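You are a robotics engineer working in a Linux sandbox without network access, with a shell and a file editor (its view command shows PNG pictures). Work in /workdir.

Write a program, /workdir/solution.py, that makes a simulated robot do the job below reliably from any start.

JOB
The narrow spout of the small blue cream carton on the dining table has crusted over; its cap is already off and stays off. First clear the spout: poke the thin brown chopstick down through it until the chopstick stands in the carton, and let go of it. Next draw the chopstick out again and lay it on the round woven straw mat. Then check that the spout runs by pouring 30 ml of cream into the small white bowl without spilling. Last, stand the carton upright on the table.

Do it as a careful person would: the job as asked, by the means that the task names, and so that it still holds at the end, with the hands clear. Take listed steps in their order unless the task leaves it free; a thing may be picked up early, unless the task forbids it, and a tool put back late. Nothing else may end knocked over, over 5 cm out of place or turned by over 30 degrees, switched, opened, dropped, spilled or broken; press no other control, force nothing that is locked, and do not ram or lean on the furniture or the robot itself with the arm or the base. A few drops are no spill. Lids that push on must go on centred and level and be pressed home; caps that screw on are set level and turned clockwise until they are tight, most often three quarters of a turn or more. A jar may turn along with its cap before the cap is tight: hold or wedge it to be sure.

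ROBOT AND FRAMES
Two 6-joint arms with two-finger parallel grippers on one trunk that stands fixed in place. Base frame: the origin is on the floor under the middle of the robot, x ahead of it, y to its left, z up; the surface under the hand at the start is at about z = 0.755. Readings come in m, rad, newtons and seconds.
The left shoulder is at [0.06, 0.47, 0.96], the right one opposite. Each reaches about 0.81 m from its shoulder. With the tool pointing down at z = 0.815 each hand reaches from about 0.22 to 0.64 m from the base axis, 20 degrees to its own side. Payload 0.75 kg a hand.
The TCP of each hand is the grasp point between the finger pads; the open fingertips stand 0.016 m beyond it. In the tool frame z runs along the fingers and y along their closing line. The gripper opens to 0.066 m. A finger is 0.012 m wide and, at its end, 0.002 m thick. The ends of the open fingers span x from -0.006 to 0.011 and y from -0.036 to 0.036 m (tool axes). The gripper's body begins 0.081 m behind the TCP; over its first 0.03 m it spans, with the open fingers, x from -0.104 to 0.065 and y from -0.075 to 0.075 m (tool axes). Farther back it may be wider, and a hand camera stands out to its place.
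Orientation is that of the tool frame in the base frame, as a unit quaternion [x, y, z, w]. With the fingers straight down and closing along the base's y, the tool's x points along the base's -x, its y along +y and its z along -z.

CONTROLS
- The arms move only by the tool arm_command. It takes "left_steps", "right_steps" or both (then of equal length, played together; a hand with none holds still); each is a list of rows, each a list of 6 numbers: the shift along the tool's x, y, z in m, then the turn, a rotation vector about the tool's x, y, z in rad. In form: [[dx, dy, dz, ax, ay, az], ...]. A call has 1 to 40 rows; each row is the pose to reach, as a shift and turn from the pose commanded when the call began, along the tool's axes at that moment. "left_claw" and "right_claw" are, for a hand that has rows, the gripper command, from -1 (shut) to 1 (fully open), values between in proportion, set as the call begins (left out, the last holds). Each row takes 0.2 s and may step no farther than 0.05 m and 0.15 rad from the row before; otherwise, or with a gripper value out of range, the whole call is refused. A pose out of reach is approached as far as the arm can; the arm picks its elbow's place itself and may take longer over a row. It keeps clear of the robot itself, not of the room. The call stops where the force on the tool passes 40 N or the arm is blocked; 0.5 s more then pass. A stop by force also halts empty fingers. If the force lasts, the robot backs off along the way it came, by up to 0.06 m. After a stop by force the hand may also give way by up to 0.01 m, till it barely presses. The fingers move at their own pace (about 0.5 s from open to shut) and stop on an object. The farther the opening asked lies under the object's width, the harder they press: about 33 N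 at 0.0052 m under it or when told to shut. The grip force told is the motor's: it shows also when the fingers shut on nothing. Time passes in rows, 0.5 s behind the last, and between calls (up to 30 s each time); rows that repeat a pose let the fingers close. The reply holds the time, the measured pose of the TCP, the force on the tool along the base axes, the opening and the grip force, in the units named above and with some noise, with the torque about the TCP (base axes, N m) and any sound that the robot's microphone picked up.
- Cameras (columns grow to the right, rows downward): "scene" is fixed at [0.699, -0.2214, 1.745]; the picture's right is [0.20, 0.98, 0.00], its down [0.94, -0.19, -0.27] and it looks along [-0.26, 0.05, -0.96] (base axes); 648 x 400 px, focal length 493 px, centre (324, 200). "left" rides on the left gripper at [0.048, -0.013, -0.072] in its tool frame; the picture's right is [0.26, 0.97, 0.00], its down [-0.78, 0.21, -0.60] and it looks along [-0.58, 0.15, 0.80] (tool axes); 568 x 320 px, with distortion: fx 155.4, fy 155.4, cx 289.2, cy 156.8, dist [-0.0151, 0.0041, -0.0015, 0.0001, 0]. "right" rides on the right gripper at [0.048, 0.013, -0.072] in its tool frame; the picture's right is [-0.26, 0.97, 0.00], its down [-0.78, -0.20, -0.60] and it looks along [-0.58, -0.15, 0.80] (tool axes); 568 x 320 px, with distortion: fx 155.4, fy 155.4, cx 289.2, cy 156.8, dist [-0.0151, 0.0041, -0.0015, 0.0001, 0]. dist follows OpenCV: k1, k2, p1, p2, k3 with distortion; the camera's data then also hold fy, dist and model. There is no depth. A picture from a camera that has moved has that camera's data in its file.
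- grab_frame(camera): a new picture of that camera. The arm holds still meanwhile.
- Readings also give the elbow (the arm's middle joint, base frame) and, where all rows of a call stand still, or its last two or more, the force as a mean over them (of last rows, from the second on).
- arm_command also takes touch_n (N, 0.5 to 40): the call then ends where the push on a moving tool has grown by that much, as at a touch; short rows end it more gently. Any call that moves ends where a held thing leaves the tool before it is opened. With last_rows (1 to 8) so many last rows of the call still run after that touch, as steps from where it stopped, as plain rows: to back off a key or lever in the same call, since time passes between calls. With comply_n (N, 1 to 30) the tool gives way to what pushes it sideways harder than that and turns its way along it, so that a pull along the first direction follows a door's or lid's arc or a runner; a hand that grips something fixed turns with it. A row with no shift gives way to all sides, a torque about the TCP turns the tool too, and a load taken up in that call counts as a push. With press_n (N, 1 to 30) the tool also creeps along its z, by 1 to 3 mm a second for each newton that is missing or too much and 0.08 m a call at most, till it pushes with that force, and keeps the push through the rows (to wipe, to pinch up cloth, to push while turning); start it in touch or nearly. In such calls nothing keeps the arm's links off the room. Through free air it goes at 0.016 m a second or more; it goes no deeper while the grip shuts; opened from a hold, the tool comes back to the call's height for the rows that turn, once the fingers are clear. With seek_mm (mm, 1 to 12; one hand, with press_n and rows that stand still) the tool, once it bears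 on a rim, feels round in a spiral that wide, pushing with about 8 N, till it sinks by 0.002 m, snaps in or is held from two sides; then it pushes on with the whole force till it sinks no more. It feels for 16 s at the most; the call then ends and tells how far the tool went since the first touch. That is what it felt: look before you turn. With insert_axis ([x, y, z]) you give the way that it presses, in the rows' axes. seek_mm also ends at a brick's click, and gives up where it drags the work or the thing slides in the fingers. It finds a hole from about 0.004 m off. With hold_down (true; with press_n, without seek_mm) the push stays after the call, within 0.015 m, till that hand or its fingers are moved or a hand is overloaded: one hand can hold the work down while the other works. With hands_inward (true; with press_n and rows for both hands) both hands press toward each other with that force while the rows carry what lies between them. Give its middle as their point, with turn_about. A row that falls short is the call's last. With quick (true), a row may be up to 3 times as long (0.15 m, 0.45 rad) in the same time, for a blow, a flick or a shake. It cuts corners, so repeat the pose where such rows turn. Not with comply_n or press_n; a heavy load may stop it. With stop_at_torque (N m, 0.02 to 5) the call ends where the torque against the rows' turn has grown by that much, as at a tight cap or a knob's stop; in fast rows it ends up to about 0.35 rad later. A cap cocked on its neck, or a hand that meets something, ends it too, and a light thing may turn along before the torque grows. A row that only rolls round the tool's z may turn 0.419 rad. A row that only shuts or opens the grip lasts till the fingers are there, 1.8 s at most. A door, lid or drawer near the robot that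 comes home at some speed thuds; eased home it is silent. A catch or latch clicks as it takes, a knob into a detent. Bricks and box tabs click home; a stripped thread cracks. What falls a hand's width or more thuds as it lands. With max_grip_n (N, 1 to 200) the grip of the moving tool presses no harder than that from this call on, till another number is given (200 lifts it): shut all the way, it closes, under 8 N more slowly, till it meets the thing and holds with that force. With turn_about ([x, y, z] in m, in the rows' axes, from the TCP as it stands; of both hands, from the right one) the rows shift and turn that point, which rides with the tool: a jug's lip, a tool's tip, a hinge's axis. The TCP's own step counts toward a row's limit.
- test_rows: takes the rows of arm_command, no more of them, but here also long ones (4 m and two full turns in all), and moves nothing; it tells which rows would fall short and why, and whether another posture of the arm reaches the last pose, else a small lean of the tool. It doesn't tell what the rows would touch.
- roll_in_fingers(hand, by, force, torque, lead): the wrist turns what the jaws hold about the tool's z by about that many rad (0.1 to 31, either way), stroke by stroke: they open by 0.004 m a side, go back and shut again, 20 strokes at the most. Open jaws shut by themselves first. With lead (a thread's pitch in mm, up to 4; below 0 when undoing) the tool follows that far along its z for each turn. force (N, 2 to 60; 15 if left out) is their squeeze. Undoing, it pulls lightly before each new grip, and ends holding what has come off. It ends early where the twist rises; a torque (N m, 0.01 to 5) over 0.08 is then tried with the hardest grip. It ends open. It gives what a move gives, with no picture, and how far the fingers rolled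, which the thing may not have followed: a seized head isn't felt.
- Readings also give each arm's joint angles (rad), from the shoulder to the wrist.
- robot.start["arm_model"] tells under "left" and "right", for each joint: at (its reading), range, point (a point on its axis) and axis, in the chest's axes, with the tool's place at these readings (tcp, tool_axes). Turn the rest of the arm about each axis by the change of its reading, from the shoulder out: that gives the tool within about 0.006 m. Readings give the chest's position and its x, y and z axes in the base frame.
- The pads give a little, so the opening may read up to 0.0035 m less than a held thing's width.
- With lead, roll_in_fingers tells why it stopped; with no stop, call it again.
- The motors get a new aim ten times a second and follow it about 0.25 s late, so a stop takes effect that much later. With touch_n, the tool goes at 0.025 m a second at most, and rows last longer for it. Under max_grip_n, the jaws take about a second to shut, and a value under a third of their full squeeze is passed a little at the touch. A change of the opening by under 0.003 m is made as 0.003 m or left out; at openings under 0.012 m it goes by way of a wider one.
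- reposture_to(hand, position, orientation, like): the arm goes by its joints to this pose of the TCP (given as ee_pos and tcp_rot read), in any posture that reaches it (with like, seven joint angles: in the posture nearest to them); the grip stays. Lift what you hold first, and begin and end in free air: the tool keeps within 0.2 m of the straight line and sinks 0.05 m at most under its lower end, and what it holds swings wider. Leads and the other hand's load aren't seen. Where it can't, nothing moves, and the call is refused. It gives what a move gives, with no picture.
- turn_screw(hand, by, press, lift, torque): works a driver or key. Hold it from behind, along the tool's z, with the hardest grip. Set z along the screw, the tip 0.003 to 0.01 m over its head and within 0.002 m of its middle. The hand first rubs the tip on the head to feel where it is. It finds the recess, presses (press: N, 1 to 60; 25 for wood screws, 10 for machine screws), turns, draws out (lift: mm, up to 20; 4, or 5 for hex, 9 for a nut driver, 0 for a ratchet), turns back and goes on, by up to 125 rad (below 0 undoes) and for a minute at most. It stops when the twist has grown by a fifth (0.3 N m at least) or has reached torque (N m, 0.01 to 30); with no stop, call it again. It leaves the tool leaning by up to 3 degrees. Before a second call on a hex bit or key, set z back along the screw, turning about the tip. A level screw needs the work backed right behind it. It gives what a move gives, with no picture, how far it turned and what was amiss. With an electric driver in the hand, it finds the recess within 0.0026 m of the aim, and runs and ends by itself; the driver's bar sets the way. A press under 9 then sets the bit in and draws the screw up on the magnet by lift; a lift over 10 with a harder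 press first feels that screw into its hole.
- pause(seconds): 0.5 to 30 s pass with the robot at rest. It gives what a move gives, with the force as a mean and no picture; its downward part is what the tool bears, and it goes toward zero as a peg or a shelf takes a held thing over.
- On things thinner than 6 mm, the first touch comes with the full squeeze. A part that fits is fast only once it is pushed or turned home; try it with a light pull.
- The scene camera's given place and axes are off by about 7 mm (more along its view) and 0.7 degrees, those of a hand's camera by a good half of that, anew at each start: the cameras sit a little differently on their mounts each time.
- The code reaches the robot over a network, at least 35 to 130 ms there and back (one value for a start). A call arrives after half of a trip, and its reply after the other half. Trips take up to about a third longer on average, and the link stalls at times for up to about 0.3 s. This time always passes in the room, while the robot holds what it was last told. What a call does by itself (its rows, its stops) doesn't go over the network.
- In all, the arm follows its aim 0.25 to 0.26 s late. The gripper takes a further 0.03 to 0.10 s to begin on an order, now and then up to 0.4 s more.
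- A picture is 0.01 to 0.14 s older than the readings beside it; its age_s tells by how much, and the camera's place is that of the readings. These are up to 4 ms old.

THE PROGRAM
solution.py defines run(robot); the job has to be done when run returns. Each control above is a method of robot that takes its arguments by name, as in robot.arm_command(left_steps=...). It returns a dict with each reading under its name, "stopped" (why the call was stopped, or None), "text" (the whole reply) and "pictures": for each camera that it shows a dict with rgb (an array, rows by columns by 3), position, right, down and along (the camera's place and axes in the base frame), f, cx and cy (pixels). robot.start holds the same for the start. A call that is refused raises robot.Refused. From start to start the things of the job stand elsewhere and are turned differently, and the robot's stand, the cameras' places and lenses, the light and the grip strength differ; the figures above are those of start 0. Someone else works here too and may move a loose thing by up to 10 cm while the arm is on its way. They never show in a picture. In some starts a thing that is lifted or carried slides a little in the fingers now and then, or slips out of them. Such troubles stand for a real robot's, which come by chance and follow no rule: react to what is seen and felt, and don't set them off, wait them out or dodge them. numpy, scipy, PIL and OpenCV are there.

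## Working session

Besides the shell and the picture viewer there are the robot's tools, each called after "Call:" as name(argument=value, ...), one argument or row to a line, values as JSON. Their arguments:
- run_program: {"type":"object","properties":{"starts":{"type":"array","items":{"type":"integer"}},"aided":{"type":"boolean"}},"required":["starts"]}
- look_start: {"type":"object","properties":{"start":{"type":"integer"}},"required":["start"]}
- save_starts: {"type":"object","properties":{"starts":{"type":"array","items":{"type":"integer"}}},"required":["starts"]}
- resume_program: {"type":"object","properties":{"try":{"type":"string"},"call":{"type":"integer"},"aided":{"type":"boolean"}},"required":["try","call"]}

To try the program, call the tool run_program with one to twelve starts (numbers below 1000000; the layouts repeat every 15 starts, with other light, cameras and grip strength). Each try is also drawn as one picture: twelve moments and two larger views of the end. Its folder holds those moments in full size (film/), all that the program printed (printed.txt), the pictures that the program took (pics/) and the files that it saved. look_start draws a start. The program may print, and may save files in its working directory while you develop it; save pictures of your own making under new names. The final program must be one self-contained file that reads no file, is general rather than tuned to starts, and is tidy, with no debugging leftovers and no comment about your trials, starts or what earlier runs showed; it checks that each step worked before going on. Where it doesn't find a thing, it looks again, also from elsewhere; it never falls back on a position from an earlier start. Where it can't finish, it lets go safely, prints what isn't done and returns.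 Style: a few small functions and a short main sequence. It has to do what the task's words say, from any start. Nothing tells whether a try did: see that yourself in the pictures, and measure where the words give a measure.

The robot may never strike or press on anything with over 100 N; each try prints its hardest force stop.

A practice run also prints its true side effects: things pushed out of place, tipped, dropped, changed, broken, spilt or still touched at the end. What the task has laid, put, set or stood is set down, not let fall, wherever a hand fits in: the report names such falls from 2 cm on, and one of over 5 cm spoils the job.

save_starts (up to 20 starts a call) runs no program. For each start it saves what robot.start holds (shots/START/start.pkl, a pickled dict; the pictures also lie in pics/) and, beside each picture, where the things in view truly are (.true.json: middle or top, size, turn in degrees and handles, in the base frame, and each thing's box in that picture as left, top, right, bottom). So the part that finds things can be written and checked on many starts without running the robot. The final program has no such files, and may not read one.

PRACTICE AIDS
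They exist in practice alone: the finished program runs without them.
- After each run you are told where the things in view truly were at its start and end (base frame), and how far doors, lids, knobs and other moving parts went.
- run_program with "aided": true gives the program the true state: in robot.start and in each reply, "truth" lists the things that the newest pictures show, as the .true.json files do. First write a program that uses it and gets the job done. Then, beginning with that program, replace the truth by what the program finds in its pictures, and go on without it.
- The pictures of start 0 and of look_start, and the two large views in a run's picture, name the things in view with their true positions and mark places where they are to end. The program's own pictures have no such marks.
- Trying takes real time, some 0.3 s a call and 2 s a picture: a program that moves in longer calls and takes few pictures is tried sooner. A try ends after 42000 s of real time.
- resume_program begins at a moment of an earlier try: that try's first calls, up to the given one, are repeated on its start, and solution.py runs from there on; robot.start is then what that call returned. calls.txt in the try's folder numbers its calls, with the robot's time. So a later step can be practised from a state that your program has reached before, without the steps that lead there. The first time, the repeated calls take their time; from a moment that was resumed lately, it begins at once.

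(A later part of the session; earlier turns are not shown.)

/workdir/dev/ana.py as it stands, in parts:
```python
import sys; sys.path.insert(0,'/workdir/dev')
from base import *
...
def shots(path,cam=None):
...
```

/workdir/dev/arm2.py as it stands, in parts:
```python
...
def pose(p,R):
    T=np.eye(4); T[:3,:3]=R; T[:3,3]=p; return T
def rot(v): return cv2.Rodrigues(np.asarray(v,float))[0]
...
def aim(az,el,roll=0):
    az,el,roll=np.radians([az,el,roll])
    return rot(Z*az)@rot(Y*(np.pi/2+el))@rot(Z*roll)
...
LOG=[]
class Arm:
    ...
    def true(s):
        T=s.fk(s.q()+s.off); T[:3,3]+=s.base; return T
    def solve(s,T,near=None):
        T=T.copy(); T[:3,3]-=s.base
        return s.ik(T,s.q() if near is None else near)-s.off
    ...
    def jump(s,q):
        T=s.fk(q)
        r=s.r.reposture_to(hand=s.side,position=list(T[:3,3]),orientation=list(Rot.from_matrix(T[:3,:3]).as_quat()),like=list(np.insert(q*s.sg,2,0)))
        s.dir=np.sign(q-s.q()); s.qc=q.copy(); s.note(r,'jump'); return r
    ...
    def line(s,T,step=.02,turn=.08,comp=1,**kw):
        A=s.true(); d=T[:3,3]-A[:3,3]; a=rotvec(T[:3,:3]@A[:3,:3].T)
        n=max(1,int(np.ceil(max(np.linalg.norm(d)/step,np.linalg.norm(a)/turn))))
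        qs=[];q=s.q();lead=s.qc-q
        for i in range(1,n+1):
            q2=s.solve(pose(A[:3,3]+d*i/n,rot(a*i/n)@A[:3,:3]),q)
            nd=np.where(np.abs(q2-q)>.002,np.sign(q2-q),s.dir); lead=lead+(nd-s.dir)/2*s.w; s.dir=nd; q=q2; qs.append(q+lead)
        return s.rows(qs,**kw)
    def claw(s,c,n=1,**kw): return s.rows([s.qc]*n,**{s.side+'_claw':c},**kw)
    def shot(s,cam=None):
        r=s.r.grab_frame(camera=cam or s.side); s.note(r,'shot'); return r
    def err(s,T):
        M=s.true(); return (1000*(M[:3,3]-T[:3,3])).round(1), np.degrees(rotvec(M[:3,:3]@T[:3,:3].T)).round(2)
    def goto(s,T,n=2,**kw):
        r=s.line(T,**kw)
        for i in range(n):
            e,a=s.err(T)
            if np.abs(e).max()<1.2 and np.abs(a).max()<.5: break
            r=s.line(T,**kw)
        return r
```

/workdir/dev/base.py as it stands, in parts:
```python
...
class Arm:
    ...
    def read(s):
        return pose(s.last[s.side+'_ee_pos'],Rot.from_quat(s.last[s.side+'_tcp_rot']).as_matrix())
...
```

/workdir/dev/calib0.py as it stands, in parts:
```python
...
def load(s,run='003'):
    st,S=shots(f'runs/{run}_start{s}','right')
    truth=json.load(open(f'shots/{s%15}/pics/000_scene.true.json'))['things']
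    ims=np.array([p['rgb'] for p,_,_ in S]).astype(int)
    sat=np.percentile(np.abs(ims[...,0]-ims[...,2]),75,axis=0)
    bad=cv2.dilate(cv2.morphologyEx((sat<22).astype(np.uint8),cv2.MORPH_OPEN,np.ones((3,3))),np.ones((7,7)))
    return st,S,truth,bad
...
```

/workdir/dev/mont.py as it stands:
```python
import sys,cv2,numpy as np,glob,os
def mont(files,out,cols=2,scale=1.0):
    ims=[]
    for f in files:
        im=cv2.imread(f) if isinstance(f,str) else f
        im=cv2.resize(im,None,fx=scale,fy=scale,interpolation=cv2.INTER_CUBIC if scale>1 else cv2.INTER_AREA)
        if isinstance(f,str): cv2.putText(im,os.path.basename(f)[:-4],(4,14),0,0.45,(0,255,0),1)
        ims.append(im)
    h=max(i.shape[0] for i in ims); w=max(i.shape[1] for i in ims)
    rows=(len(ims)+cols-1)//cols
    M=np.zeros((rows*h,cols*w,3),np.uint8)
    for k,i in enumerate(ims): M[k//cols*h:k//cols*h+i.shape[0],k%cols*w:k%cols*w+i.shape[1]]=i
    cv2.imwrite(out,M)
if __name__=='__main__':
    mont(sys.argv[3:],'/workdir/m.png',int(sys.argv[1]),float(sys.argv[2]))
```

Call:
run_program(
  starts=[3],
  aided=true,
)

```text
start 3: the program crashed; ended at 115 s after 125 calls; force stops 0; side effects: none; picture: runs/006_start3/film.png
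truly, at the start (base frame, m): chopstick middle [0.426, -0.323, 0.758], turned 159.0 degrees; woven place mat middle [0.524, 0.1, 0.757], turned 72.0 degrees; heavy cream carton middle [0.405, -0.111, 0.821], turned -177.0 degrees; ramekin middle [0.612, -0.315, 0.776], turned -8.0 degrees; dining table top [0.55, -0.15, 0.755], turned 90.0 degrees; lid middle [0.5, -0.42, 0.76], turned 90.0 degrees
truly, at the end (base frame, m): chopstick middle [0.426, -0.323, 0.758], turned 159.0 degrees; woven place mat middle [0.524, 0.1, 0.757], turned 72.0 degrees; heavy cream carton middle [0.396, -0.109, 0.821], turned -178.0 degrees; ramekin middle [0.612, -0.315, 0.776], turned -8.0 degrees; dining table top [0.55, -0.15, 0.755], turned 90.0 degrees; juice jug middle [0.797, -0.14, 0.82], turned 30.0 degrees; lid middle [0.5, -0.42, 0.76], turned 90.0 degrees; sparkling water jug middle [0.837, 0.01, 0.82], turned 30.0 degrees
y([-1.2,  1. , -1.5]), array([-0.15,  0.4 , -0.05])) 55.2 0.0548 
68 (array([-0.1,  0.7,  1.4]), array([-0.31, -0.18,  0.23])) 58.9 0.0548 
71 (array([ 0.2, -0. , -0.2]), array([ 0.09,  0.33, -0.06])) 62.8 0.0548 
74 (array([ 1.4, -0.3,  0.8]), array([ 0.04, -0.53,  0.01])) 66.4 0.0548 
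77 (array([-0.3, -0.7, -1.3]), array([ 0.  ,  0.14, -0.26])) 70.2 0.0548 
80 (array([-0. ,  0.5,  1. ]), array([-0. , -0.2,  0.1])) 73.8 0.0548 
83 (array([-1. ,  0.5, -0.3]), array([-0.07,  0.37, -0.  ])) 77.7 0.0548 
86 (array([0.1, 1.1, 0.8]), array([ 0.14, -0.07,  0.16])) 81.3 0.0548 
89 (array([-0.5,  0.9, -1. ]), array([-0.05, -0.12,  0.28])) 85.1 0.0548 
92 (array([1. , 0.9, 1. ]), array([ 0.13,  0.  , -0.12])) 88.8 0.0548 
stopped t: 106.7
left_ee_pos: [0.4617, -0.0975, 0.9647]
left_tcp_rot: [0.459, 0.816, -0.149, 0.318]
left_contact_force: [11.4, -16.4, 5.3]
left_wrist_torque: [0.32, 0.34, -0.03]
left_gripper_width: 0.066
left_finger_force: 0.0
left_joint angles: [0.956, 0.845, 0.0, 0.724, -0.007, 0.855, -0.068]
left_elbow: [0.212, 0.2541, 1.1149]
right_ee_pos: [0.4206, -0.1304, 0.8772]
right_tcp_rot: [0.033, 0.887, -0.002, 0.461]
right_contact_force: [1.1, 0.7, -1.8]
right_wrist_torque: [-0.15, -0.23, -0.14]
right_gripper_width: 0.0548
right_finger_force: 10.1
right_joint angles: [1.052, 0.457, 0.0, 1.895, -1.374, 0.836, 2.154]
right_elbow: [0.1521, -0.3089, 1.203]
right joints allow a turn about the tool's z of: [0.873, -5.236]
chest position: [-0.0002, -0.0001, 0.9599]
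chest axes: [[1.0, 0.0, 0.0], [0.0, 1.0, 0.0], [0.0, 0.0, 1.0]]
stops so far: 1
stopped in row 2 (right hand): the arm was blocked (hand on the other arm); the commanded pose is now the measured one
Traceback (most recent call last):
  File "solution.py", line 103, in run
    Rl=aim(10,el); R.goto(pose(b+Z*.02-d*Rl[:,2]-.03*Rl[:,0],Rl)); R.shot()
                   ~~~~~~^^^^^^^^^^^^^^^^^^^^^^^^^^^^^^^^^^^^^^^^
  File "solution.py", line 67, in goto
    r=s.line(T,**kw)
  File "solution.py", line 58, in line
    q2=s.solve(pose(A[:3,3]+d*i/n,rot(a*i/n)@A[:3,:3]),q)
  File "solution.py", line 37, in solve
    return s.ik(T,s.q() if near is None else near)-s.off
           ~~~~~~~~~~~~~~~~~~~~~~~~~~~~~~~~~~~~~~~^~~~~~
TypeError: unsupported operand type(s) for -: 'NoneType' and 'float'
```

```bash
cd /workdir; head -12 runs/006_start3/printed.txt | cut -c1-200; ls runs/006_start3/pics/*.png | xargs -n1 basename | tr '\n' ' '; python3 - <<'E'
import sys; sys.path.insert(0,'/workdir/dev')
from ana import *
import glob
fs=sorted(glob.glob('runs/006_start3/pics/*left.png'))[1:]
ims=[]
for f in fs[:36]:
    im=cv2.imread(f)[20:130,250:380]; im=cv2.resize(im,None,fx=2,fy=2,interpolation=cv2.INTER_CUBIC); cv2.putText(im,f[-12:-9],(2,12),0,.45,(0,255,0),1); ims.append(im)
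mont(ims,'m.png',6,1)
E
```

```text
(array([-0.6,  0. , -0.2]), array([ 0.07, -0.18, -0.17])) [ 1.262  0.389  2.019 -1.33   0.942  2.22 ]
(array([ 1.3, -2.1, -0.9]), array([-0.16,  0.12, -0.  ])) [ 1.073  0.602  1.902 -1.543  0.808  2.32 ]
0.0548 10.3
44 (array([-0.1, -0.4, -0.9]), array([ 0.33,  0.21, -0.28])) 29.1 0.0548 
47 (array([0.5, 0.1, 1. ]), array([-0.14, -0.27,  0.21])) 32.9 0.0548 
50 (array([-0.3,  0. ,  0.8]), array([0.14, 0.02, 0.16])) 36.5 0.0548 
53 (array([-0. , -0.4, -1.9]), array([ 0.1 ,  0.23, -0.26])) 40.3 0.0548 
56 (array([0.9, 0.5, 1.1]), array([-0.04, -0.33,  0.14])) 43.9 0.0548 
59 (array([-0.4, -0.7, -0.7]), array([ 0.03,  0.08, -0.12])) 47.8 0.0548 
62 (array([0.2, 0.1, 0.8]), array([ 0.15, -0.17,  0.03])) 51.4 0.0548 
65 (array([-1.2,  1. , -1.5]), array([-0.15,  0.4 , -0.05])) 55.2 0.0548 
68 (array([-0.1,  0.7,  1.4]), array([-0.31, -0.18,  0.23])) 58.9 0.0548 
000_left.png 000_right.png 000_scene.png 005_right.png 009_right.png 012_right.png 016_right.png 022_left.png 023_scene.png 030_left.png 032_left.png 033_scene.png 034_right.png 036_left.png 038_left.png 040_left.png 043_left.png 044_scene.png 045_right.png 047_left.png 049_left.png 051_left.png 054_left.png 055_scene.png 056_right.png 058_left.png 060_left.png 062_left.png 065_left.png 066_scene.png 067_right.png 069_left.png 071_left.png 073_left.png 076_left.png 077_scene.png 078_right.png 080_left.png 082_left.png 084_left.png 087_left.png 088_scene.png 089_right.png 091_left.png 093_left.png 095_left.png 098_left.png 099_scene.png 100_right.png 102_left.png 104_left.png 106_left.png 109_left.png 110_scene.png 111_right.png 113_left.png 115_left.png 117_left.png 120_left.png 121_scene.png 122_right.png 129_left.png 
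```

View /workdir/m.png

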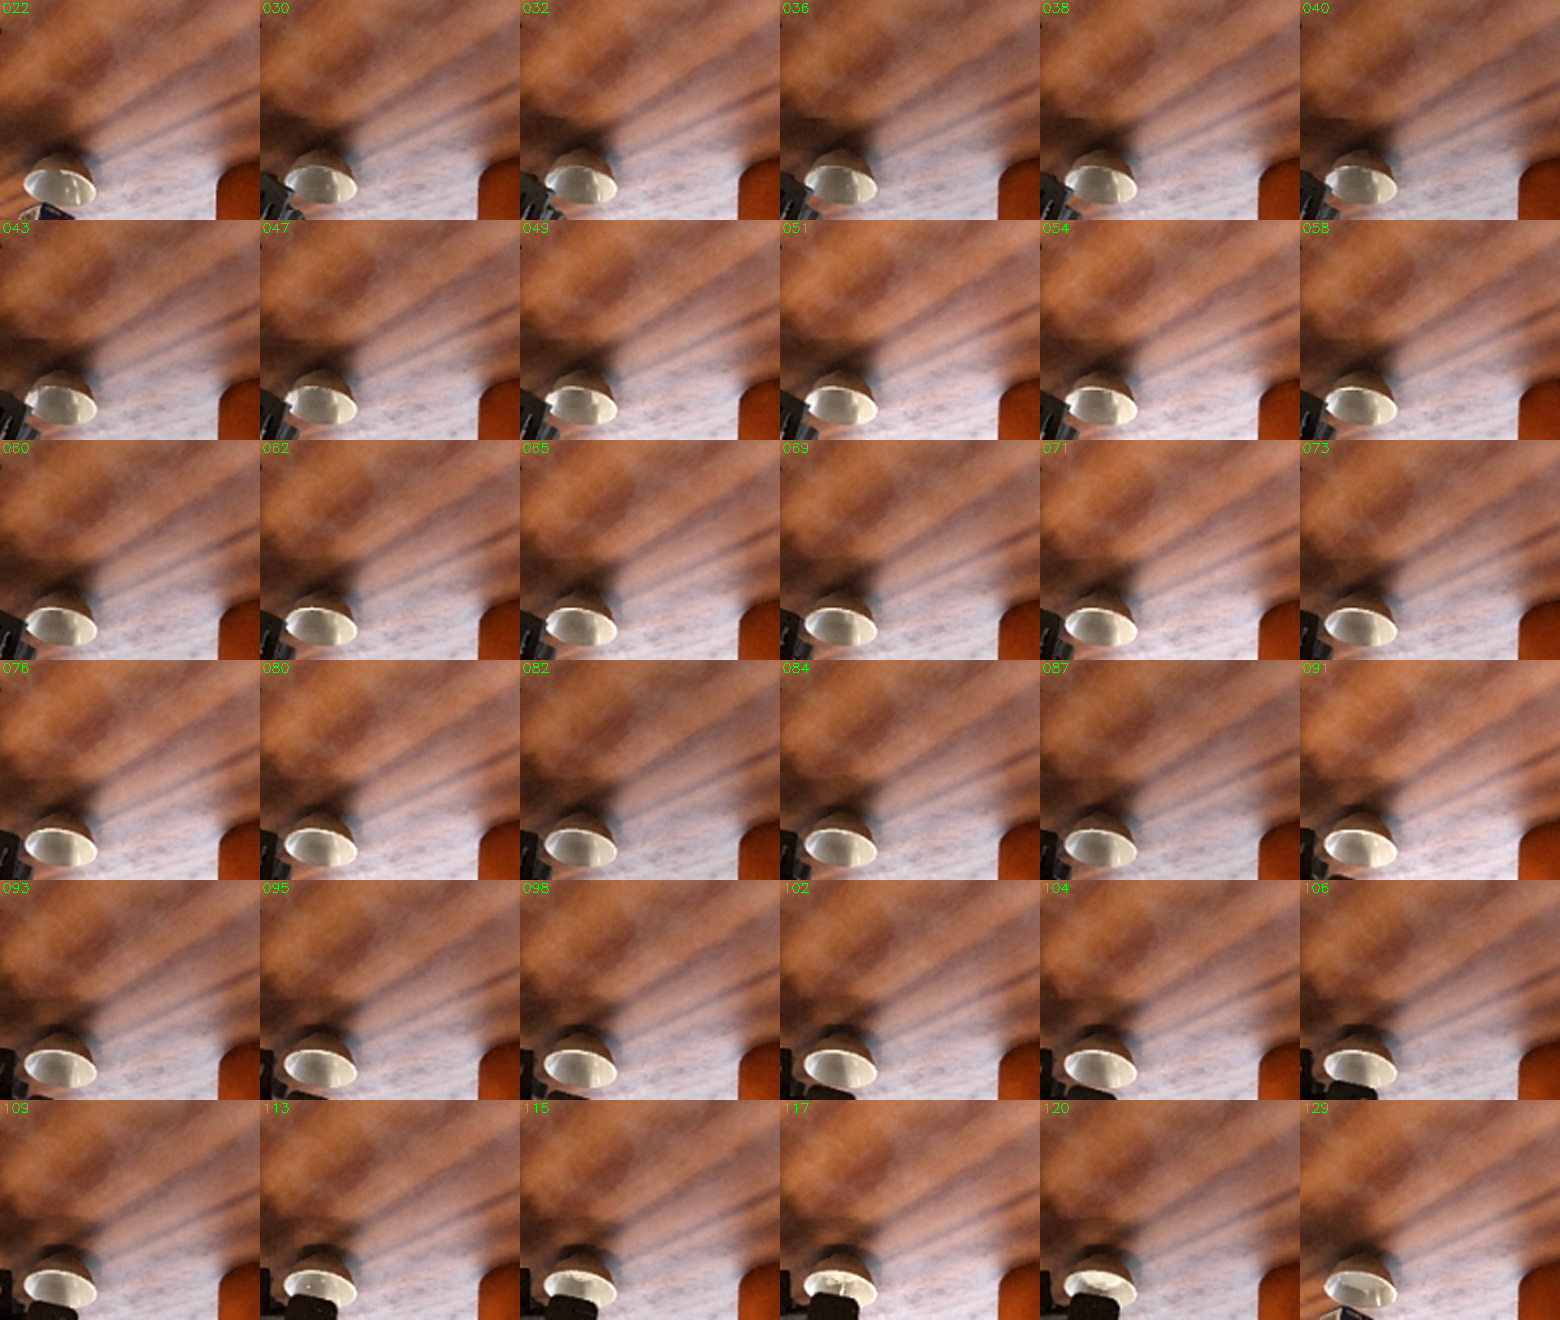

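```bash
cd /workdir; python3 - <<'E'
import sys; sys.path.insert(0,'/workdir/dev')
from ana import *
d='runs/006_start3/pics/'
def c(f,x,y,w,h,S): return cv2.resize(cv2.imread(d+f)[y:y+h,x:x+w],None,fx=S,fy=S,interpolation=cv2.INTER_CUBIC)
ims=[c(f+'_left.png',240,85,85,85,4.4) for f in ('113','117','120','129')]+[c(f+'_scene.png',110,130,125,125,3) for f in ('110','121')]+[c('122_right.png',130,0,320,320,1.17),c('012_right.png',130,0,320,320,1.17)]
mont(ims,'m.png',4,1)
E
ls runs/006_start3/film
```

```text
00_0s.png
01_13s.png
02_29s.png
03_39s.png
04_47s.png
05_54s.png
06_62s.png
07_77s.png
08_84s.png
09_91s.png
10_104s.png
11_115s.png
```

View /workdir/m.png

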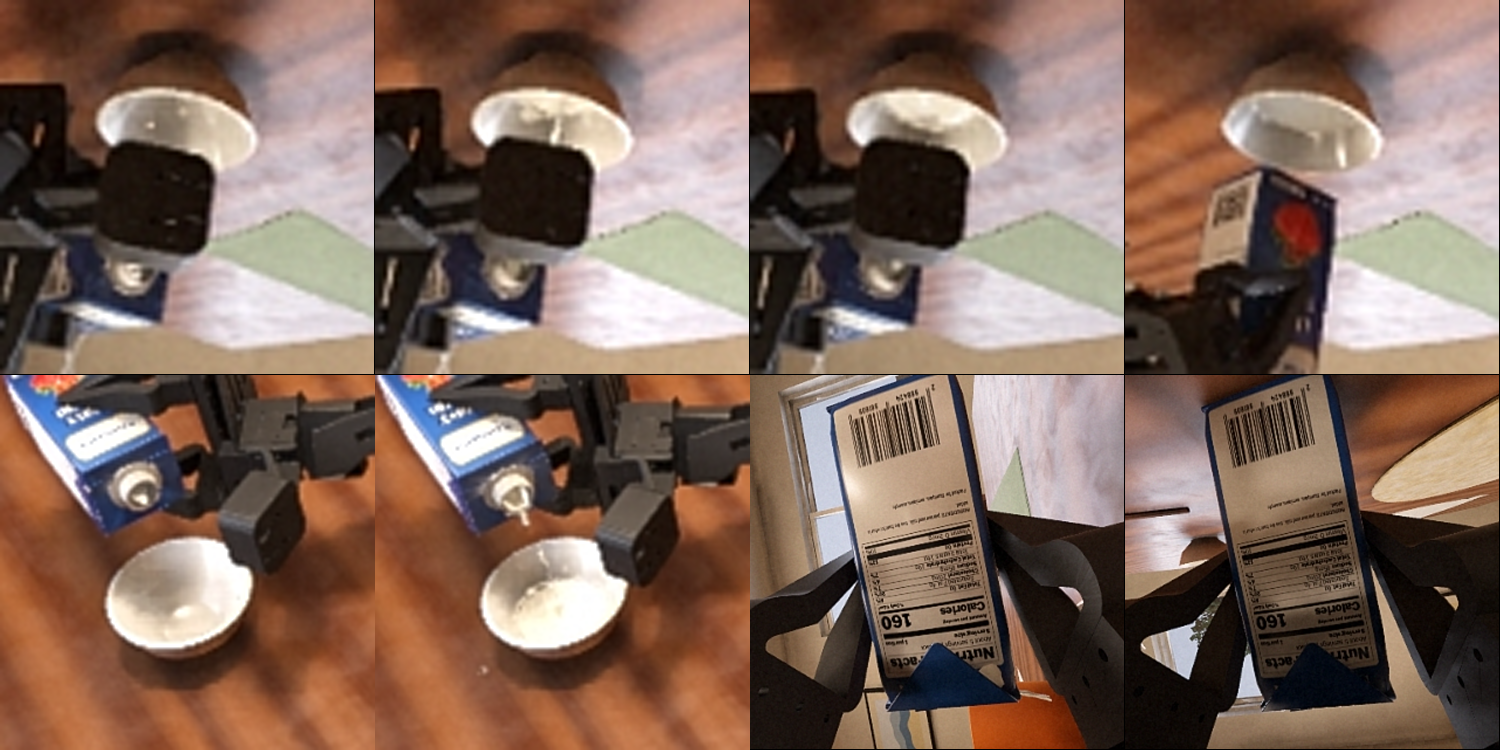

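View /workdir/runs/006_start3/film.png

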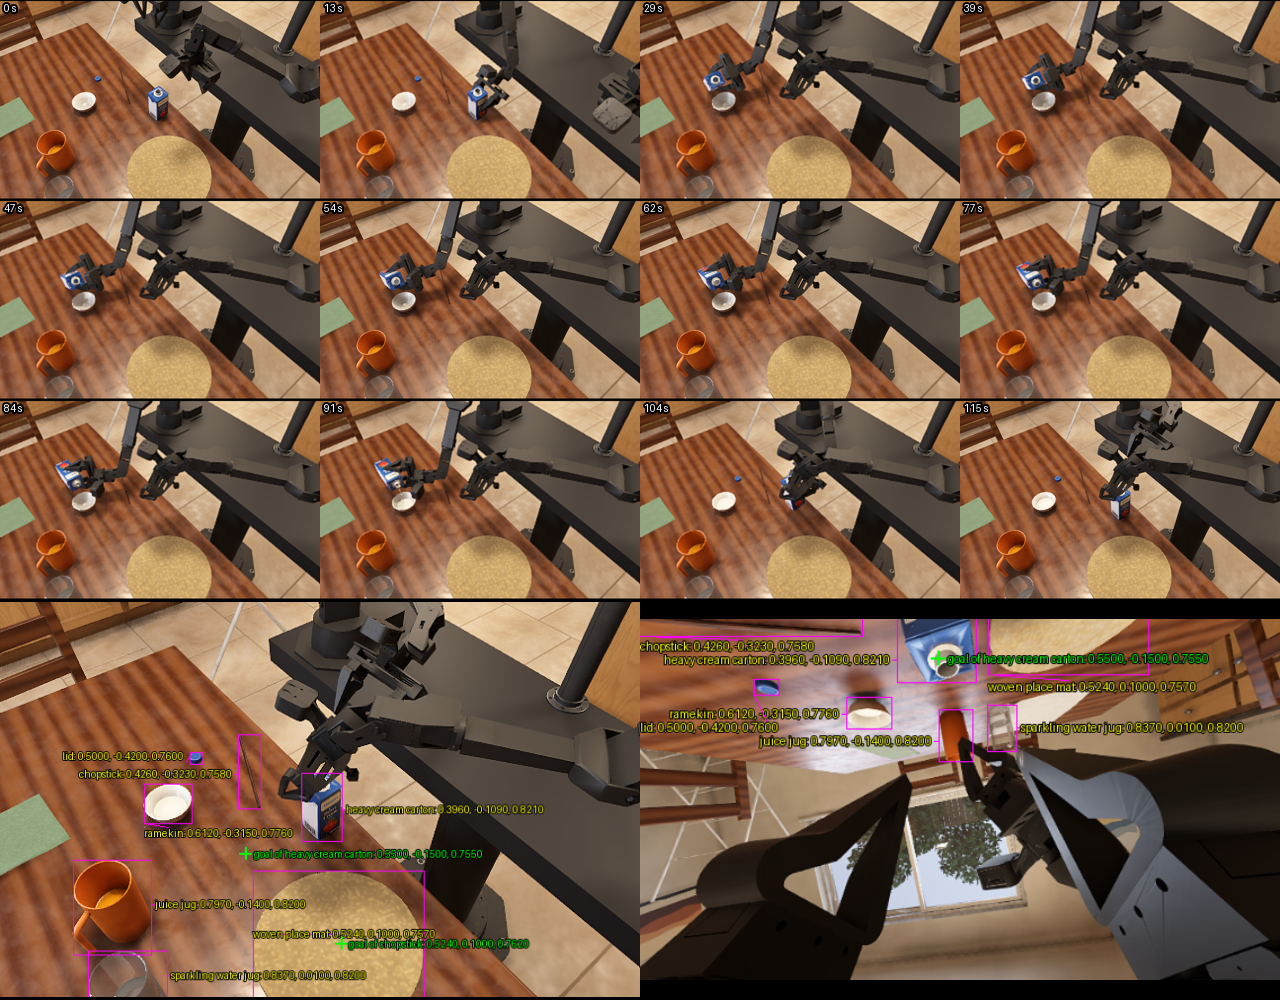

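```bash
cd /workdir; tail -22 runs/006_start3/calls.txt | cut -c1-80 | tr '\n' ';'; cat > dev/p5.py <<'E'
def run(robot):
    b=np.array([.612,-.315,.776])
    R=Arm(robot,'right'); L=Arm(robot,'left')
    R.off=np.radians([0.6,0.02,-0.11,-1.02,-1.67,0.06]); R.base=np.array([-.0034,-.003,.0015])
    T=L.true(); T[:3,3]+=[-.05,.2,.05]; L.line(T)
    R.jump(R.solve(pose([.5,-.33,1.0],aim(15,80))))
    for el,d,roll in ((85,.12,0),(80,.06,0),(60,.06,0),(70,.08,160),(50,.08,160)):
        Rl=aim(15,el,roll); R.goto(pose(b+Z*.02-d*Rl[:,2]+.02*Rl[:,0],Rl)); R.shot()
    R.shot()
    r=R.shot('scene'); print(r['truth'])
    pickle.dump((robot.start,LOG),open('log.pkl','wb'))
E
cat dev/arm2.py dev/p5.py > solution.py
```

```text
104 87.9 s grab_frame;105 88.8 s arm_command;106 88.9 s grab_frame;107 91.5 s pause;108 91.6 s grab_frame;109 91.7 s grab_frame;110 91.8 s grab_frame;111 94.8 s arm_command;112 95.6 s arm_command;113 98.5 s arm_command;114 99.5 s arm_command;115 100.4 s arm_command;116 100.5 s grab_frame;117 104.3 s arm_command;118 105.3 s arm_command;119 106.7 s arm_command;120 108.1 s arm_command;121 108.9 s arm_command;122 109.7 s arm_command;123 111.3 s arm_command;124 112.9 s arm_command;125 114.9 s arm_command;
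```

Call:
resume_program(
  try="runs/006_start3",
  call=125,
  aided=true,
)

```text
start 3: the program ran to its end; ended at 141 s after 22 calls; force stops 0; side effects: none; picture: runs/007_start3/film.png
truly, at the start (base frame, m): chopstick middle [0.426, -0.323, 0.758], turned 159.0 degrees; woven place mat middle [0.524, 0.1, 0.757], turned 72.0 degrees; heavy cream carton middle [0.405, -0.111, 0.821], turned -177.0 degrees; ramekin middle [0.612, -0.315, 0.776], turned -8.0 degrees; dining table top [0.55, -0.15, 0.755], turned 90.0 degrees; lid middle [0.5, -0.42, 0.76], turned 90.0 degrees
truly, at the end (base frame, m): chopstick middle [0.426, -0.323, 0.758], turned 159.0 degrees; woven place mat middle [0.524, 0.1, 0.757], turned 72.0 degrees; heavy cream carton middle [0.396, -0.109, 0.821], turned -178.0 degrees; ramekin middle [0.612, -0.315, 0.776], turned -8.0 degrees; dining table top [0.55, -0.15, 0.755], turned 90.0 degrees; lid middle [0.5, -0.42, 0.76], turned 90.0 degrees; juice jug middle [0.797, -0.14, 0.82], turned 30.0 degrees; sparkling water jug middle [0.837, 0.01, 0.82], turned 30.0 degrees; green napkin middle [0.95, -0.45, 0.756], its own corners [[1.106, -0.518, 0.756], [1.106, -0.514, 0.757], [0.805, -0.53, 0.757], [0.805, -0.531, 0.756]], 52% lying open
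[{'name': 'chopstick', 'centre': [0.426, -0.323, 0.758], 'size': [0.006, 0.22, 0.006], 'yaw': 159.0, 'tilt': 0, 'foot_top_z': [0.755, 0.761]}, {'name': 'woven place mat', 'centre': [0.524, 0.1, 0.757], 'size': [0.28, 0.28, 0.004], 'yaw': 72.0, 'tilt': 0, 'foot_top_z': [0.755, 0.759]}, {'name': 'heavy cream carton', 'centre': [0.396, -0.109, 0.821], 'size': [0.057, 0.057, 0.133], 'yaw': -178.0, 'tilt': 0, 'foot_top_z': [0.755, 0.888]}, {'name': 'ramekin', 'centre': [0.612, -0.315, 0.776], 'size': [0.09, 0.086, 0.041], 'yaw': -8.0, 'tilt': 0, 'foot_top_z': [0.755, 0.796]}, {'name': 'dining table', 'top': [0.55, -0.15, 0.755], 'size': [1.24, 0.38], 'yaw': 90.0}, {'name': 'lid', 'centre': [0.5, -0.42, 0.76], 'size': [0.027, 0.027, 0.011], 'yaw': 90.0, 'tilt': 0, 'foot_top_z': [0.755, 0.766]}, {'name': 'juice jug', 'centre': [0.797, -0.14, 0.82], 'size': [0.123, 0.08, 0.13], 'yaw': 30.0, 'tilt': 0, 'foot_top_z': [0.755, 0.885], 'handles': [[0.844, -0.113, 0.83]]}, {'name': 'sparkling water jug', 'centre': [0.837, 0.01, 0.82], 'size': [0.115, 0.072, 0.13], 'yaw': 30.0, 'tilt': 1, 'foot_top_z': [0.755, 0.886], 'handles': [[0.881, 0.035, 0.831]]}, {'name': 'green napkin', 'centre': [0.95, -0.45, 0.756], 'corners': [[0.794, -0.381, 0.756], [0.805, -0.531, 0.756], [1.106, -0.518, 0.756], [1.095, -0.368, 0.756]], 'top_z': 0.761, 'own_corners': [[1.106, -0.518, 0.756], [1.106, -0.514, 0.757], [0.805, -0.53, 0.757], [0.805, -0.531, 0.756]], 'lies_open': 0.52}]
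```

```bash
cd /workdir; python3 - <<'E'
import sys; sys.path.insert(0,'/workdir/dev')
from ana import *
import glob
fs=sorted(glob.glob('runs/007_start3/pics/*right.png'))[-6:-1]
def c(f,x,y,w,h,S): return cv2.resize(cv2.imread(f)[y:y+h,x:x+w],None,fx=S,fy=S,interpolation=cv2.INTER_CUBIC)
ims=[c(f,210,0,200,160,2.4) for f in fs]+[c(sorted(glob.glob('runs/007_start3/pics/*scene.png'))[-1],130,170,80,64,6)]
mont(ims,'m.png',3,1)
E
```

```text
(no output)
```

View /workdir/m.png

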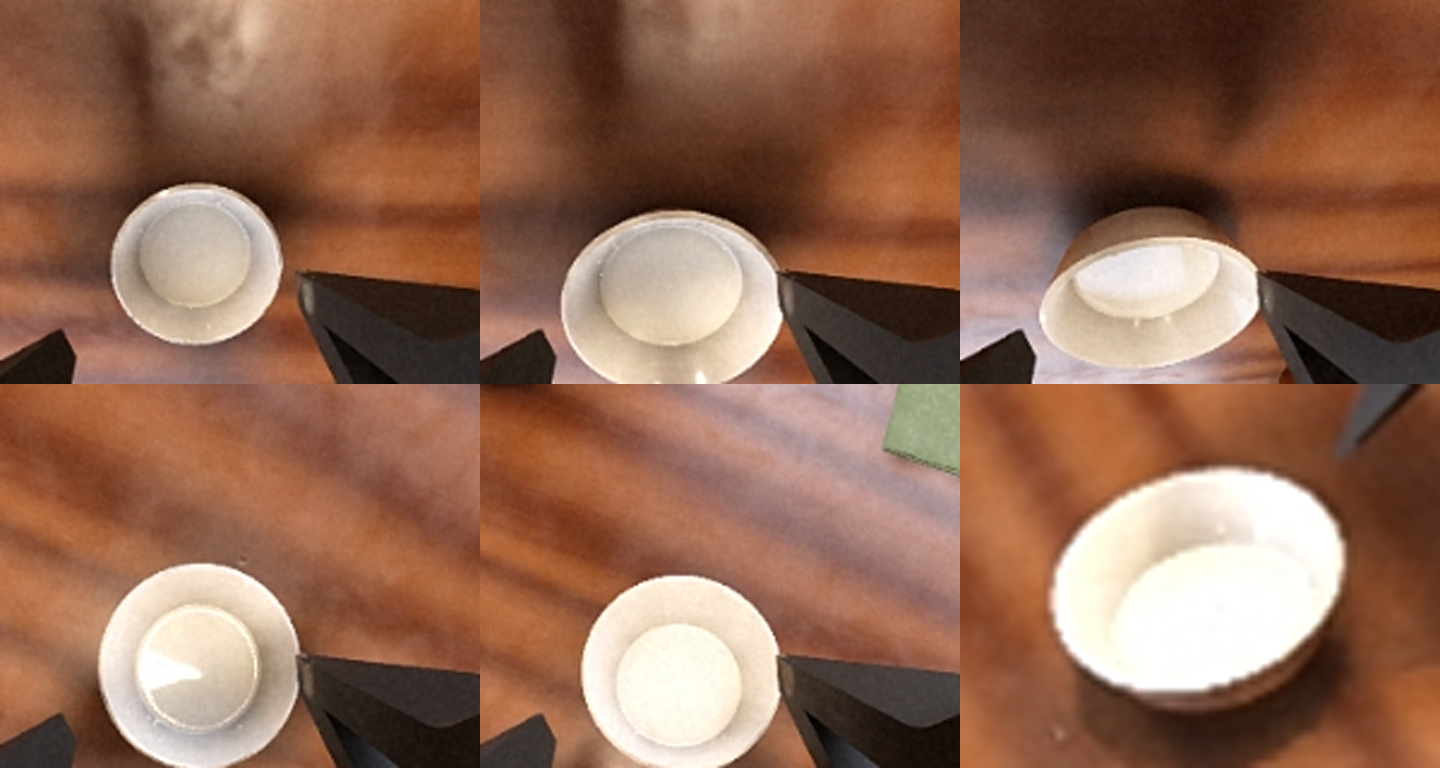

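```bash
cd /workdir
cat > dev/p6.py <<'E'
def branch(R,T):
    qs=[R.solve(T,np.array([0,0,0,a,b,c])) for a,b,c in ((0,-1,2),(-1.5,1,-1.5),(1.5,1,1.5),(0,-1,-2),(1.5,-1,1.5),(-1.5,-1,-1.5))]
    return qs
def run(robot):
    T={t['name']:t for t in robot.start['truth']}
    c=np.array(T['heavy cream carton']['centre']); b=np.array(T['ramekin']['centre']); yaw=(T['heavy cream carton']['yaw']+45)%90-45
    R=Arm(robot,'right'); L=Arm(robot,'left')
    if c[0]>.5: R.off=np.radians([0.09,0.2,-0.33,0.46,-0.12,3.0]); R.base=np.array([-.004,-.001,.002])
    else: R.off=np.radians([0.6,0.02,-0.11,-1.02,-1.67,0.06]); R.base=np.array([-.0034,-.002,.0015]); yaw+=90
    L.jump(L.solve(pose([.33,.4,1.1],aim(0,90))))
    G=pose([c[0],c[1],.855],aim(yaw,15,180))
    pre=G.copy(); pre[:3,3]+=-.08*G[:3,2]+Z*.01
    hi=pre.copy(); hi[2,3]=1.05
    print(np.array(branch(R,G)))
    q=R.solve(G,np.array([0,0,0,-1.5,-1,-1.5]) if c[0]<.5 else np.array([0,0,0,1,-1,2]))
    for P in np.linspace(0,1,8): q=R.solve(G+(hi-G)*P,q)
    print(q); R.jump(q); R.goto(pre); print(R.err(pre),R.q()); R.shot()
    R.goto(G); print(R.err(G),R.q()); R.shot()
    r=R.claw(-1,n=8,max_grip_n=15); print(r['right_gripper_width'],r['right_finger_force']); R.shot()
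    lipT=np.linalg.inv(G)@pose([c[0],c[1],.888],aim(yaw,-90))
    U=G.copy(); U[2,3]+=.07; R.goto(U); R.shot()
    head=np.radians(HEAD); d=rot(Z*(head+np.radians(70)))@X
    def at(th):
        t=np.radians(th); Rc=rot(np.cross(Z,d)*t)@rot(Z*head)
        h=.797+.012+max(.037*np.sin(t)+.133*np.cos(t)*1,.037) if th<60 else .797+.012+.037/np.sin(t)+max(0,.05/np.tan(t))+(75-min(th,75))*.002
        return pose(np.r_[b[:2],h]-d*.012,Rc)@np.linalg.inv(lipT)
    R.goto(at(0)); R.shot()
    for th in (20,40,60,70): R.line(at(th)); print(th,R.q()); R.shot()
    R.shot('scene')
    for th in [73,76,78,80,81,82,83,84,85,86,87,88,89,90,91,92,93,94,95,96]:
        P=at(th); r=R.line(P); print(th,R.err(P),r['t'],r['right_gripper_width'])
        R.shot(); robot.pause(seconds=4); R.shot()
    R.shot('scene')
    R.line(at(80)); R.shot(); R.line(at(60)); R.shot();R.line(at(30)); R.line(at(0)); R.goto(U); G[2,3]-=.002; R.goto(G); R.claw(1,n=4); R.line(pre); R.line(hi)
    pickle.dump((robot.start,LOG),open('log.pkl','wb'))
HEAD=15
E
cat dev/arm2.py dev/p6.py > solution.py
cat > /tmp/a.py <<'E'
exec(open('solution.py').read())
class Rb: start=pickle.load(open('shots/3/start.pkl','rb'))
R=Arm(Rb,'right')
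for c,yaw in (([.405,-.111],93),([.405,-.111],3),([.531,-.181],1)):
    G=pose([c[0],c[1],.855],aim(yaw,15,180)); print(np.unique(np.array(branch(R,G)).round(2),axis=0))
for b in ([.612,-.315],[.636,-.379]):
  for head in (-15,15,40):
    G=pose([b[0],b[1],.92],aim(head,15,180)); print(head,np.unique(np.array(branch(R,G)).round(2),axis=0))
E
python3 /tmp/a.py
```

```text
[[ 0.44  0.66  1.91 -1.39 -1.15 -2.57]
 [ 0.44  0.66  1.91  1.76  1.15  0.58]]
[[ 1.16  0.64  1.96 -1.84  1.11 -0.54]
 [ 1.16  0.64  1.96  1.3  -1.11  2.61]]
[[ 0.8   0.67  1.89 -2.13  0.94 -0.5 ]
 [ 0.8   0.67  1.89  1.01 -0.94  2.64]]
-15 [[ 0.51  0.55  1.81 -2.    0.84 -0.73]
 [ 0.51  0.55  1.81  1.14 -0.84  2.42]]
15 [[ 0.28  0.46  1.98 -3.11  0.61 -0.02]
 [ 0.28  0.46  1.98  0.03 -0.61  3.12]]
40 [[ 0.08  0.52  1.87 -0.96 -0.76 -2.53]
 [ 0.08  0.52  1.87  2.19  0.76  0.62]]
-15 [[ 0.35  0.54  1.83 -2.18  0.74 -0.63]
 [ 0.35  0.54  1.83  0.96 -0.74  2.51]]
15 [[ 0.1   0.49  1.93 -0.27 -0.6  -2.96]
 [ 0.1   0.49  1.93  2.87  0.6   0.18]]
40 [[-0.08  0.57  1.76 -1.16 -0.83 -2.39]
 [-0.08  0.57  1.76  1.98  0.83  0.76]]
```

```bash
cd /workdir; python3 - <<'E'
s=open('dev/p6.py').read()
s=s.replace("; yaw+=90","").replace("np.array([0,0,0,-1.5,-1,-1.5]) if c[0]<.5 else np.array([0,0,0,1,-1,2])","np.array([0,0,0,-2,1,-.5])").replace("HEAD=15","HEAD=-15").replace("    print(np.array(branch(R,G)))\n","").replace("-.08*G[:3,2]+Z*.01","-.06*G[:3,2]+Z*.01")
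open('dev/p6.py','w').write(s)
E
cat dev/arm2.py dev/p6.py > solution.py
```

```text
(no output)
```

Call:
run_program(
  starts=[3,0],
  aided=true,
)

```text
start 3: the program ran to its end; ended at 163 s after 123 calls; force stops 0; side effects: none; picture: runs/008_start3/film.png
truly, at the start (base frame, m): chopstick middle [0.426, -0.323, 0.758], turned 159.0 degrees; woven place mat middle [0.524, 0.1, 0.757], turned 72.0 degrees; heavy cream carton middle [0.405, -0.111, 0.821], turned -177.0 degrees; ramekin middle [0.612, -0.315, 0.776], turned -8.0 degrees; dining table top [0.55, -0.15, 0.755], turned 90.0 degrees; lid middle [0.5, -0.42, 0.76], turned 90.0 degrees
truly, at the end (base frame, m): chopstick middle [0.426, -0.323, 0.758], turned 159.0 degrees; woven place mat middle [0.524, 0.1, 0.757], turned 72.0 degrees; heavy cream carton middle [0.404, -0.109, 0.821], turned -177.0 degrees; ramekin middle [0.612, -0.315, 0.776], turned -8.0 degrees; dining table top [0.55, -0.15, 0.755], turned 90.0 degrees; lid middle [0.5, -0.42, 0.76], turned 90.0 degrees
[ 1.2868  0.1392  1.9512 -1.4748  1.1919 -1.1133]
(array([-0.6,  0.6, -0.5]), array([-0.09,  0.04,  0.26])) [ 1.288  0.539  2.058 -1.696  1.206 -0.564]
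(array([0.2, 0.8, 0.1]), array([-0.3 , -0.28, -0.17])) [ 1.145  0.656  1.944 -1.822  1.143 -0.548]
0.0532 15.2
20 [ 0.497  0.525  1.799 -1.763  0.852 -1.215]
40 [ 0.517  0.543  1.719 -1.517  0.935 -1.726]
60 [ 0.536  0.634  1.632 -1.414  1.073 -2.1  ]
70 [ 0.548  0.728  1.573 -1.396  1.143 -2.229]
73 (array([ 0.6, -0.2, -0. ]), array([ 0.33,  0.09, -0.22])) 30.5 0.0532
76 (array([-0.2, -0.8, -0.3]), array([-0.22, -0.04, -0.06])) 36.1 0.0532
78 (array([ 0.1, -0.4, -0.3]), array([0.03, 0.11, 0.26])) 41.7 0.0532
80 (array([-0.4,  1.2, -0.2]), array([-0.01, -0.19,  0.1 ])) 47.3 0.0532
81 (array([ 0.2,  1.2, -0.6]), array([0.09, 0.02, 0.02])) 52.9 0.0532
82 (array([-0. , -0. , -0.4]), array([-0.37,  0.11, -0.12])) 58.6 0.0532
83 (array([ 0.5,  0.3, -0.3]), array([ 0.06, -0.03,  0.12])) 64.2 0.0532
84 (array([-0.2, -0.2,  0.4]), array([0.15, 0.3 , 0.16])) 69.8 0.0532
85 (array([-1.3, -2.4,  0.7]), array([ 0.02, -0.2 , -0.54])) 75.4 0.0532
86 (array([-0. ,  0. ,  1.2]), array([ 0.15, -0.26,  0.01])) 81.0 0.0532
87 (array([ 1.1,  0.5, -0.9]), array([0.02, 0.18, 0.28])) 86.6 0.0532
88 (array([0.5, 0.4, 0.1]), array([-0.07, -0.05,  0.05])) 92.3 0.0532
89 (array([-0.8, -0.7, -1.2]), array([-0.35,  0.14, -0.33])) 98.1 0.0532
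90 (array([-0.5, -0.4, -0.8]), array([ 0.06,  0.24, -0.04])) 103.7 0.0532
91 (array([-0.4,  0.5, -0.3]), array([0.21, 0.06, 0.2 ])) 109.3 0.0532
92 (array([1.3, 1.7, 3.7]), array([-0.04, -0.17,  0.2 ])) 114.9 0.0532
93 (array([ 0.4,  0.4, -0.2]), array([-0.09, -0.36, -0.09])) 120.5 0.0532
94 (array([ 0.2,  0.3, -1.3]), array([0.03, 0.18, 0.1 ])) 126.1 0.0532
95 (array([-0.7, -1. , -1. ]), array([-0.06,  0.07, -0.16])) 131.8 0.0531
96 (array([-0.2, -0.9, -1.1]), array([0.08, 0.19, 0.06])) 137.4 0.0531

start 0: the program ran to its end; ended at 164 s after 124 calls; force stops 0; side effects: none; picture: runs/008_start0/film.png
truly, at the start (base frame, m): chopstick middle [0.433, -0.293, 0.758], turned 137.0 degrees; woven place mat middle [0.505, 0.043, 0.757], turned -36.0 degrees; heavy cream carton middle [0.531, -0.181, 0.821], turned 91.0 degrees; ramekin middle [0.636, -0.379, 0.776], turned -65.0 degrees; dining table top [0.6, -0.15, 0.755], turned 90.0 degrees; lid middle [0.55, -0.42, 0.76], turned 90.0 degrees
truly, at the end (base frame, m): chopstick middle [0.433, -0.293, 0.758], turned 137.0 degrees; woven place mat middle [0.505, 0.043, 0.757], turned -36.0 degrees; heavy cream carton middle [0.532, -0.181, 0.821], turned 91.0 degrees; ramekin middle [0.636, -0.379, 0.776], turned -65.0 degrees; dining table top [0.6, -0.15, 0.755], turned 90.0 degrees; lid middle [0.55, -0.42, 0.76], turned 90.0 degrees; juice jug middle [0.847, -0.14, 0.82], turned 30.0 degrees
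[ 0.9044  0.1416  1.9493 -1.6806  0.8556 -1.1606]
(array([0.2, 0.7, 2.4]), array([ 0.12, -0.57,  0.01])) [ 0.906  0.539  2.053 -2.056  1.012 -0.552]
(array([0.1, 1.5, 0.9]), array([ 0.16, -0.17,  0.12])) [ 0.794  0.682  1.873 -2.147  0.934 -0.555]
0.0534 14.5
20 [ 0.346  0.51   1.822 -1.93   0.712 -1.211]
40 [ 0.365  0.529  1.756 -1.676  0.785 -1.742]
60 [ 0.391  0.609  1.677 -1.543  0.927 -2.14 ]
70 [ 0.405  0.709  1.614 -1.525  1.004 -2.276]
73 (array([-0. ,  1.9, -0.5]), array([ 0.17, -0.28,  0.03])) 30.9 0.0534
76 (array([0.7, 0. , 0.5]), array([-0.12,  0.22,  0.  ])) 36.6 0.0534
78 (array([0.3, 0.2, 0. ]), array([ 0.29, -0.31, -0.03])) 42.4 0.0534
80 (array([-0.1, -0.5, -0.2]), array([-0.25,  0.08,  0.25])) 48.1 0.0534
81 (array([-0.8, -0.3, -0.7]), array([ 0.09,  0.24, -0.12])) 53.8 0.0534
82 (array([ 0.4, -0.3,  1. ]), array([-0.07, -0.03, -0.18])) 59.5 0.0534
83 (array([0.6, 0.2, 0.3]), array([ 0.09, -0.57, -0.05])) 65.2 0.0534
84 (array([-1.2,  0.1, -0.2]), array([-0.22,  0.51,  0.06])) 70.9 0.0534
85 (array([-0.1,  0.4, -0.8]), array([0.3 , 0.14, 0.11])) 76.5 0.0534
86 (array([-0.,  0.,  0.]), array([-0.07, -0.05, -0.13])) 82.2 0.0534
87 (array([0.7, 0. , 0.3]), array([-0.02,  0.  ,  0.08])) 87.9 0.0534
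88 (array([-0.1,  0.1,  0. ]), array([-0.02, -0.35, -0.19])) 93.6 0.0534
89 (array([-0.2,  1.2, -0.2]), array([-0.2 ,  0.4 ,  0.38])) 99.2 0.0534
90 (array([0.7, 1.2, 0.6]), array([ 0.44, -0.26,  0.27])) 104.9 0.0534
91 (array([-0.4, -2.4, -0.9]), array([-0.48,  0.23, -0.47])) 110.6 0.0534
92 (array([-0. , -0.1, -0.5]), array([ 0.1 , -0.22, -0.19])) 116.3 0.0534
93 (array([0.3, 0.4, 1. ]), array([ 0.27, -0.29,  0.17])) 122.0 0.0534
94 (array([-1.4, -0.3,  1.1]), array([-0.36,  0.42,  0.12])) 127.6 0.0534
95 (array([-0.9, -0.8, -1.1]), array([-0.11,  0.04, -0.13])) 133.3 0.053
96 (array([ 0.3,  0.9, -0.8]), array([0.1 , 0.1 , 0.31])) 139.1 0.053
```

```bash
cd /workdir; python3 - <<'E'
import sys; sys.path.insert(0,'/workdir/dev')
from ana import *
ims=[]
for s in (3,0):
    st,S=shots(f'runs/008_start{s}','right')
    P=[p['rgb'][:,:,::-1] for p,_,_ in S]
    th=[73,76,78,80,81,82,83,84,85,86,87,88,89,90,91,92,93,94,95,96]
    if s==3: cv2.imwrite('/tmp/top.png',np.hstack([P[2],P[9+2*9]]))
    for k in (4,8,9,10,11,12,13,14,15,16,17,19):
        im=P[9+2*k][0:180,60:250].copy(); cv2.putText(im,str(th[k]),(2,175),0,.5,(0,255,0),1); ims.append(im)
mont(ims,'m.png',6,1.0)
cv2.imwrite('m.png',cv2.resize(np.vstack([cv2.resize(cv2.imread('/tmp/top.png'),(1140,320)),cv2.imread('m.png')]),None,fx=1.25,fy=1.25,interpolation=cv2.INTER_CUBIC))
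E
```

```text
(no output)
```

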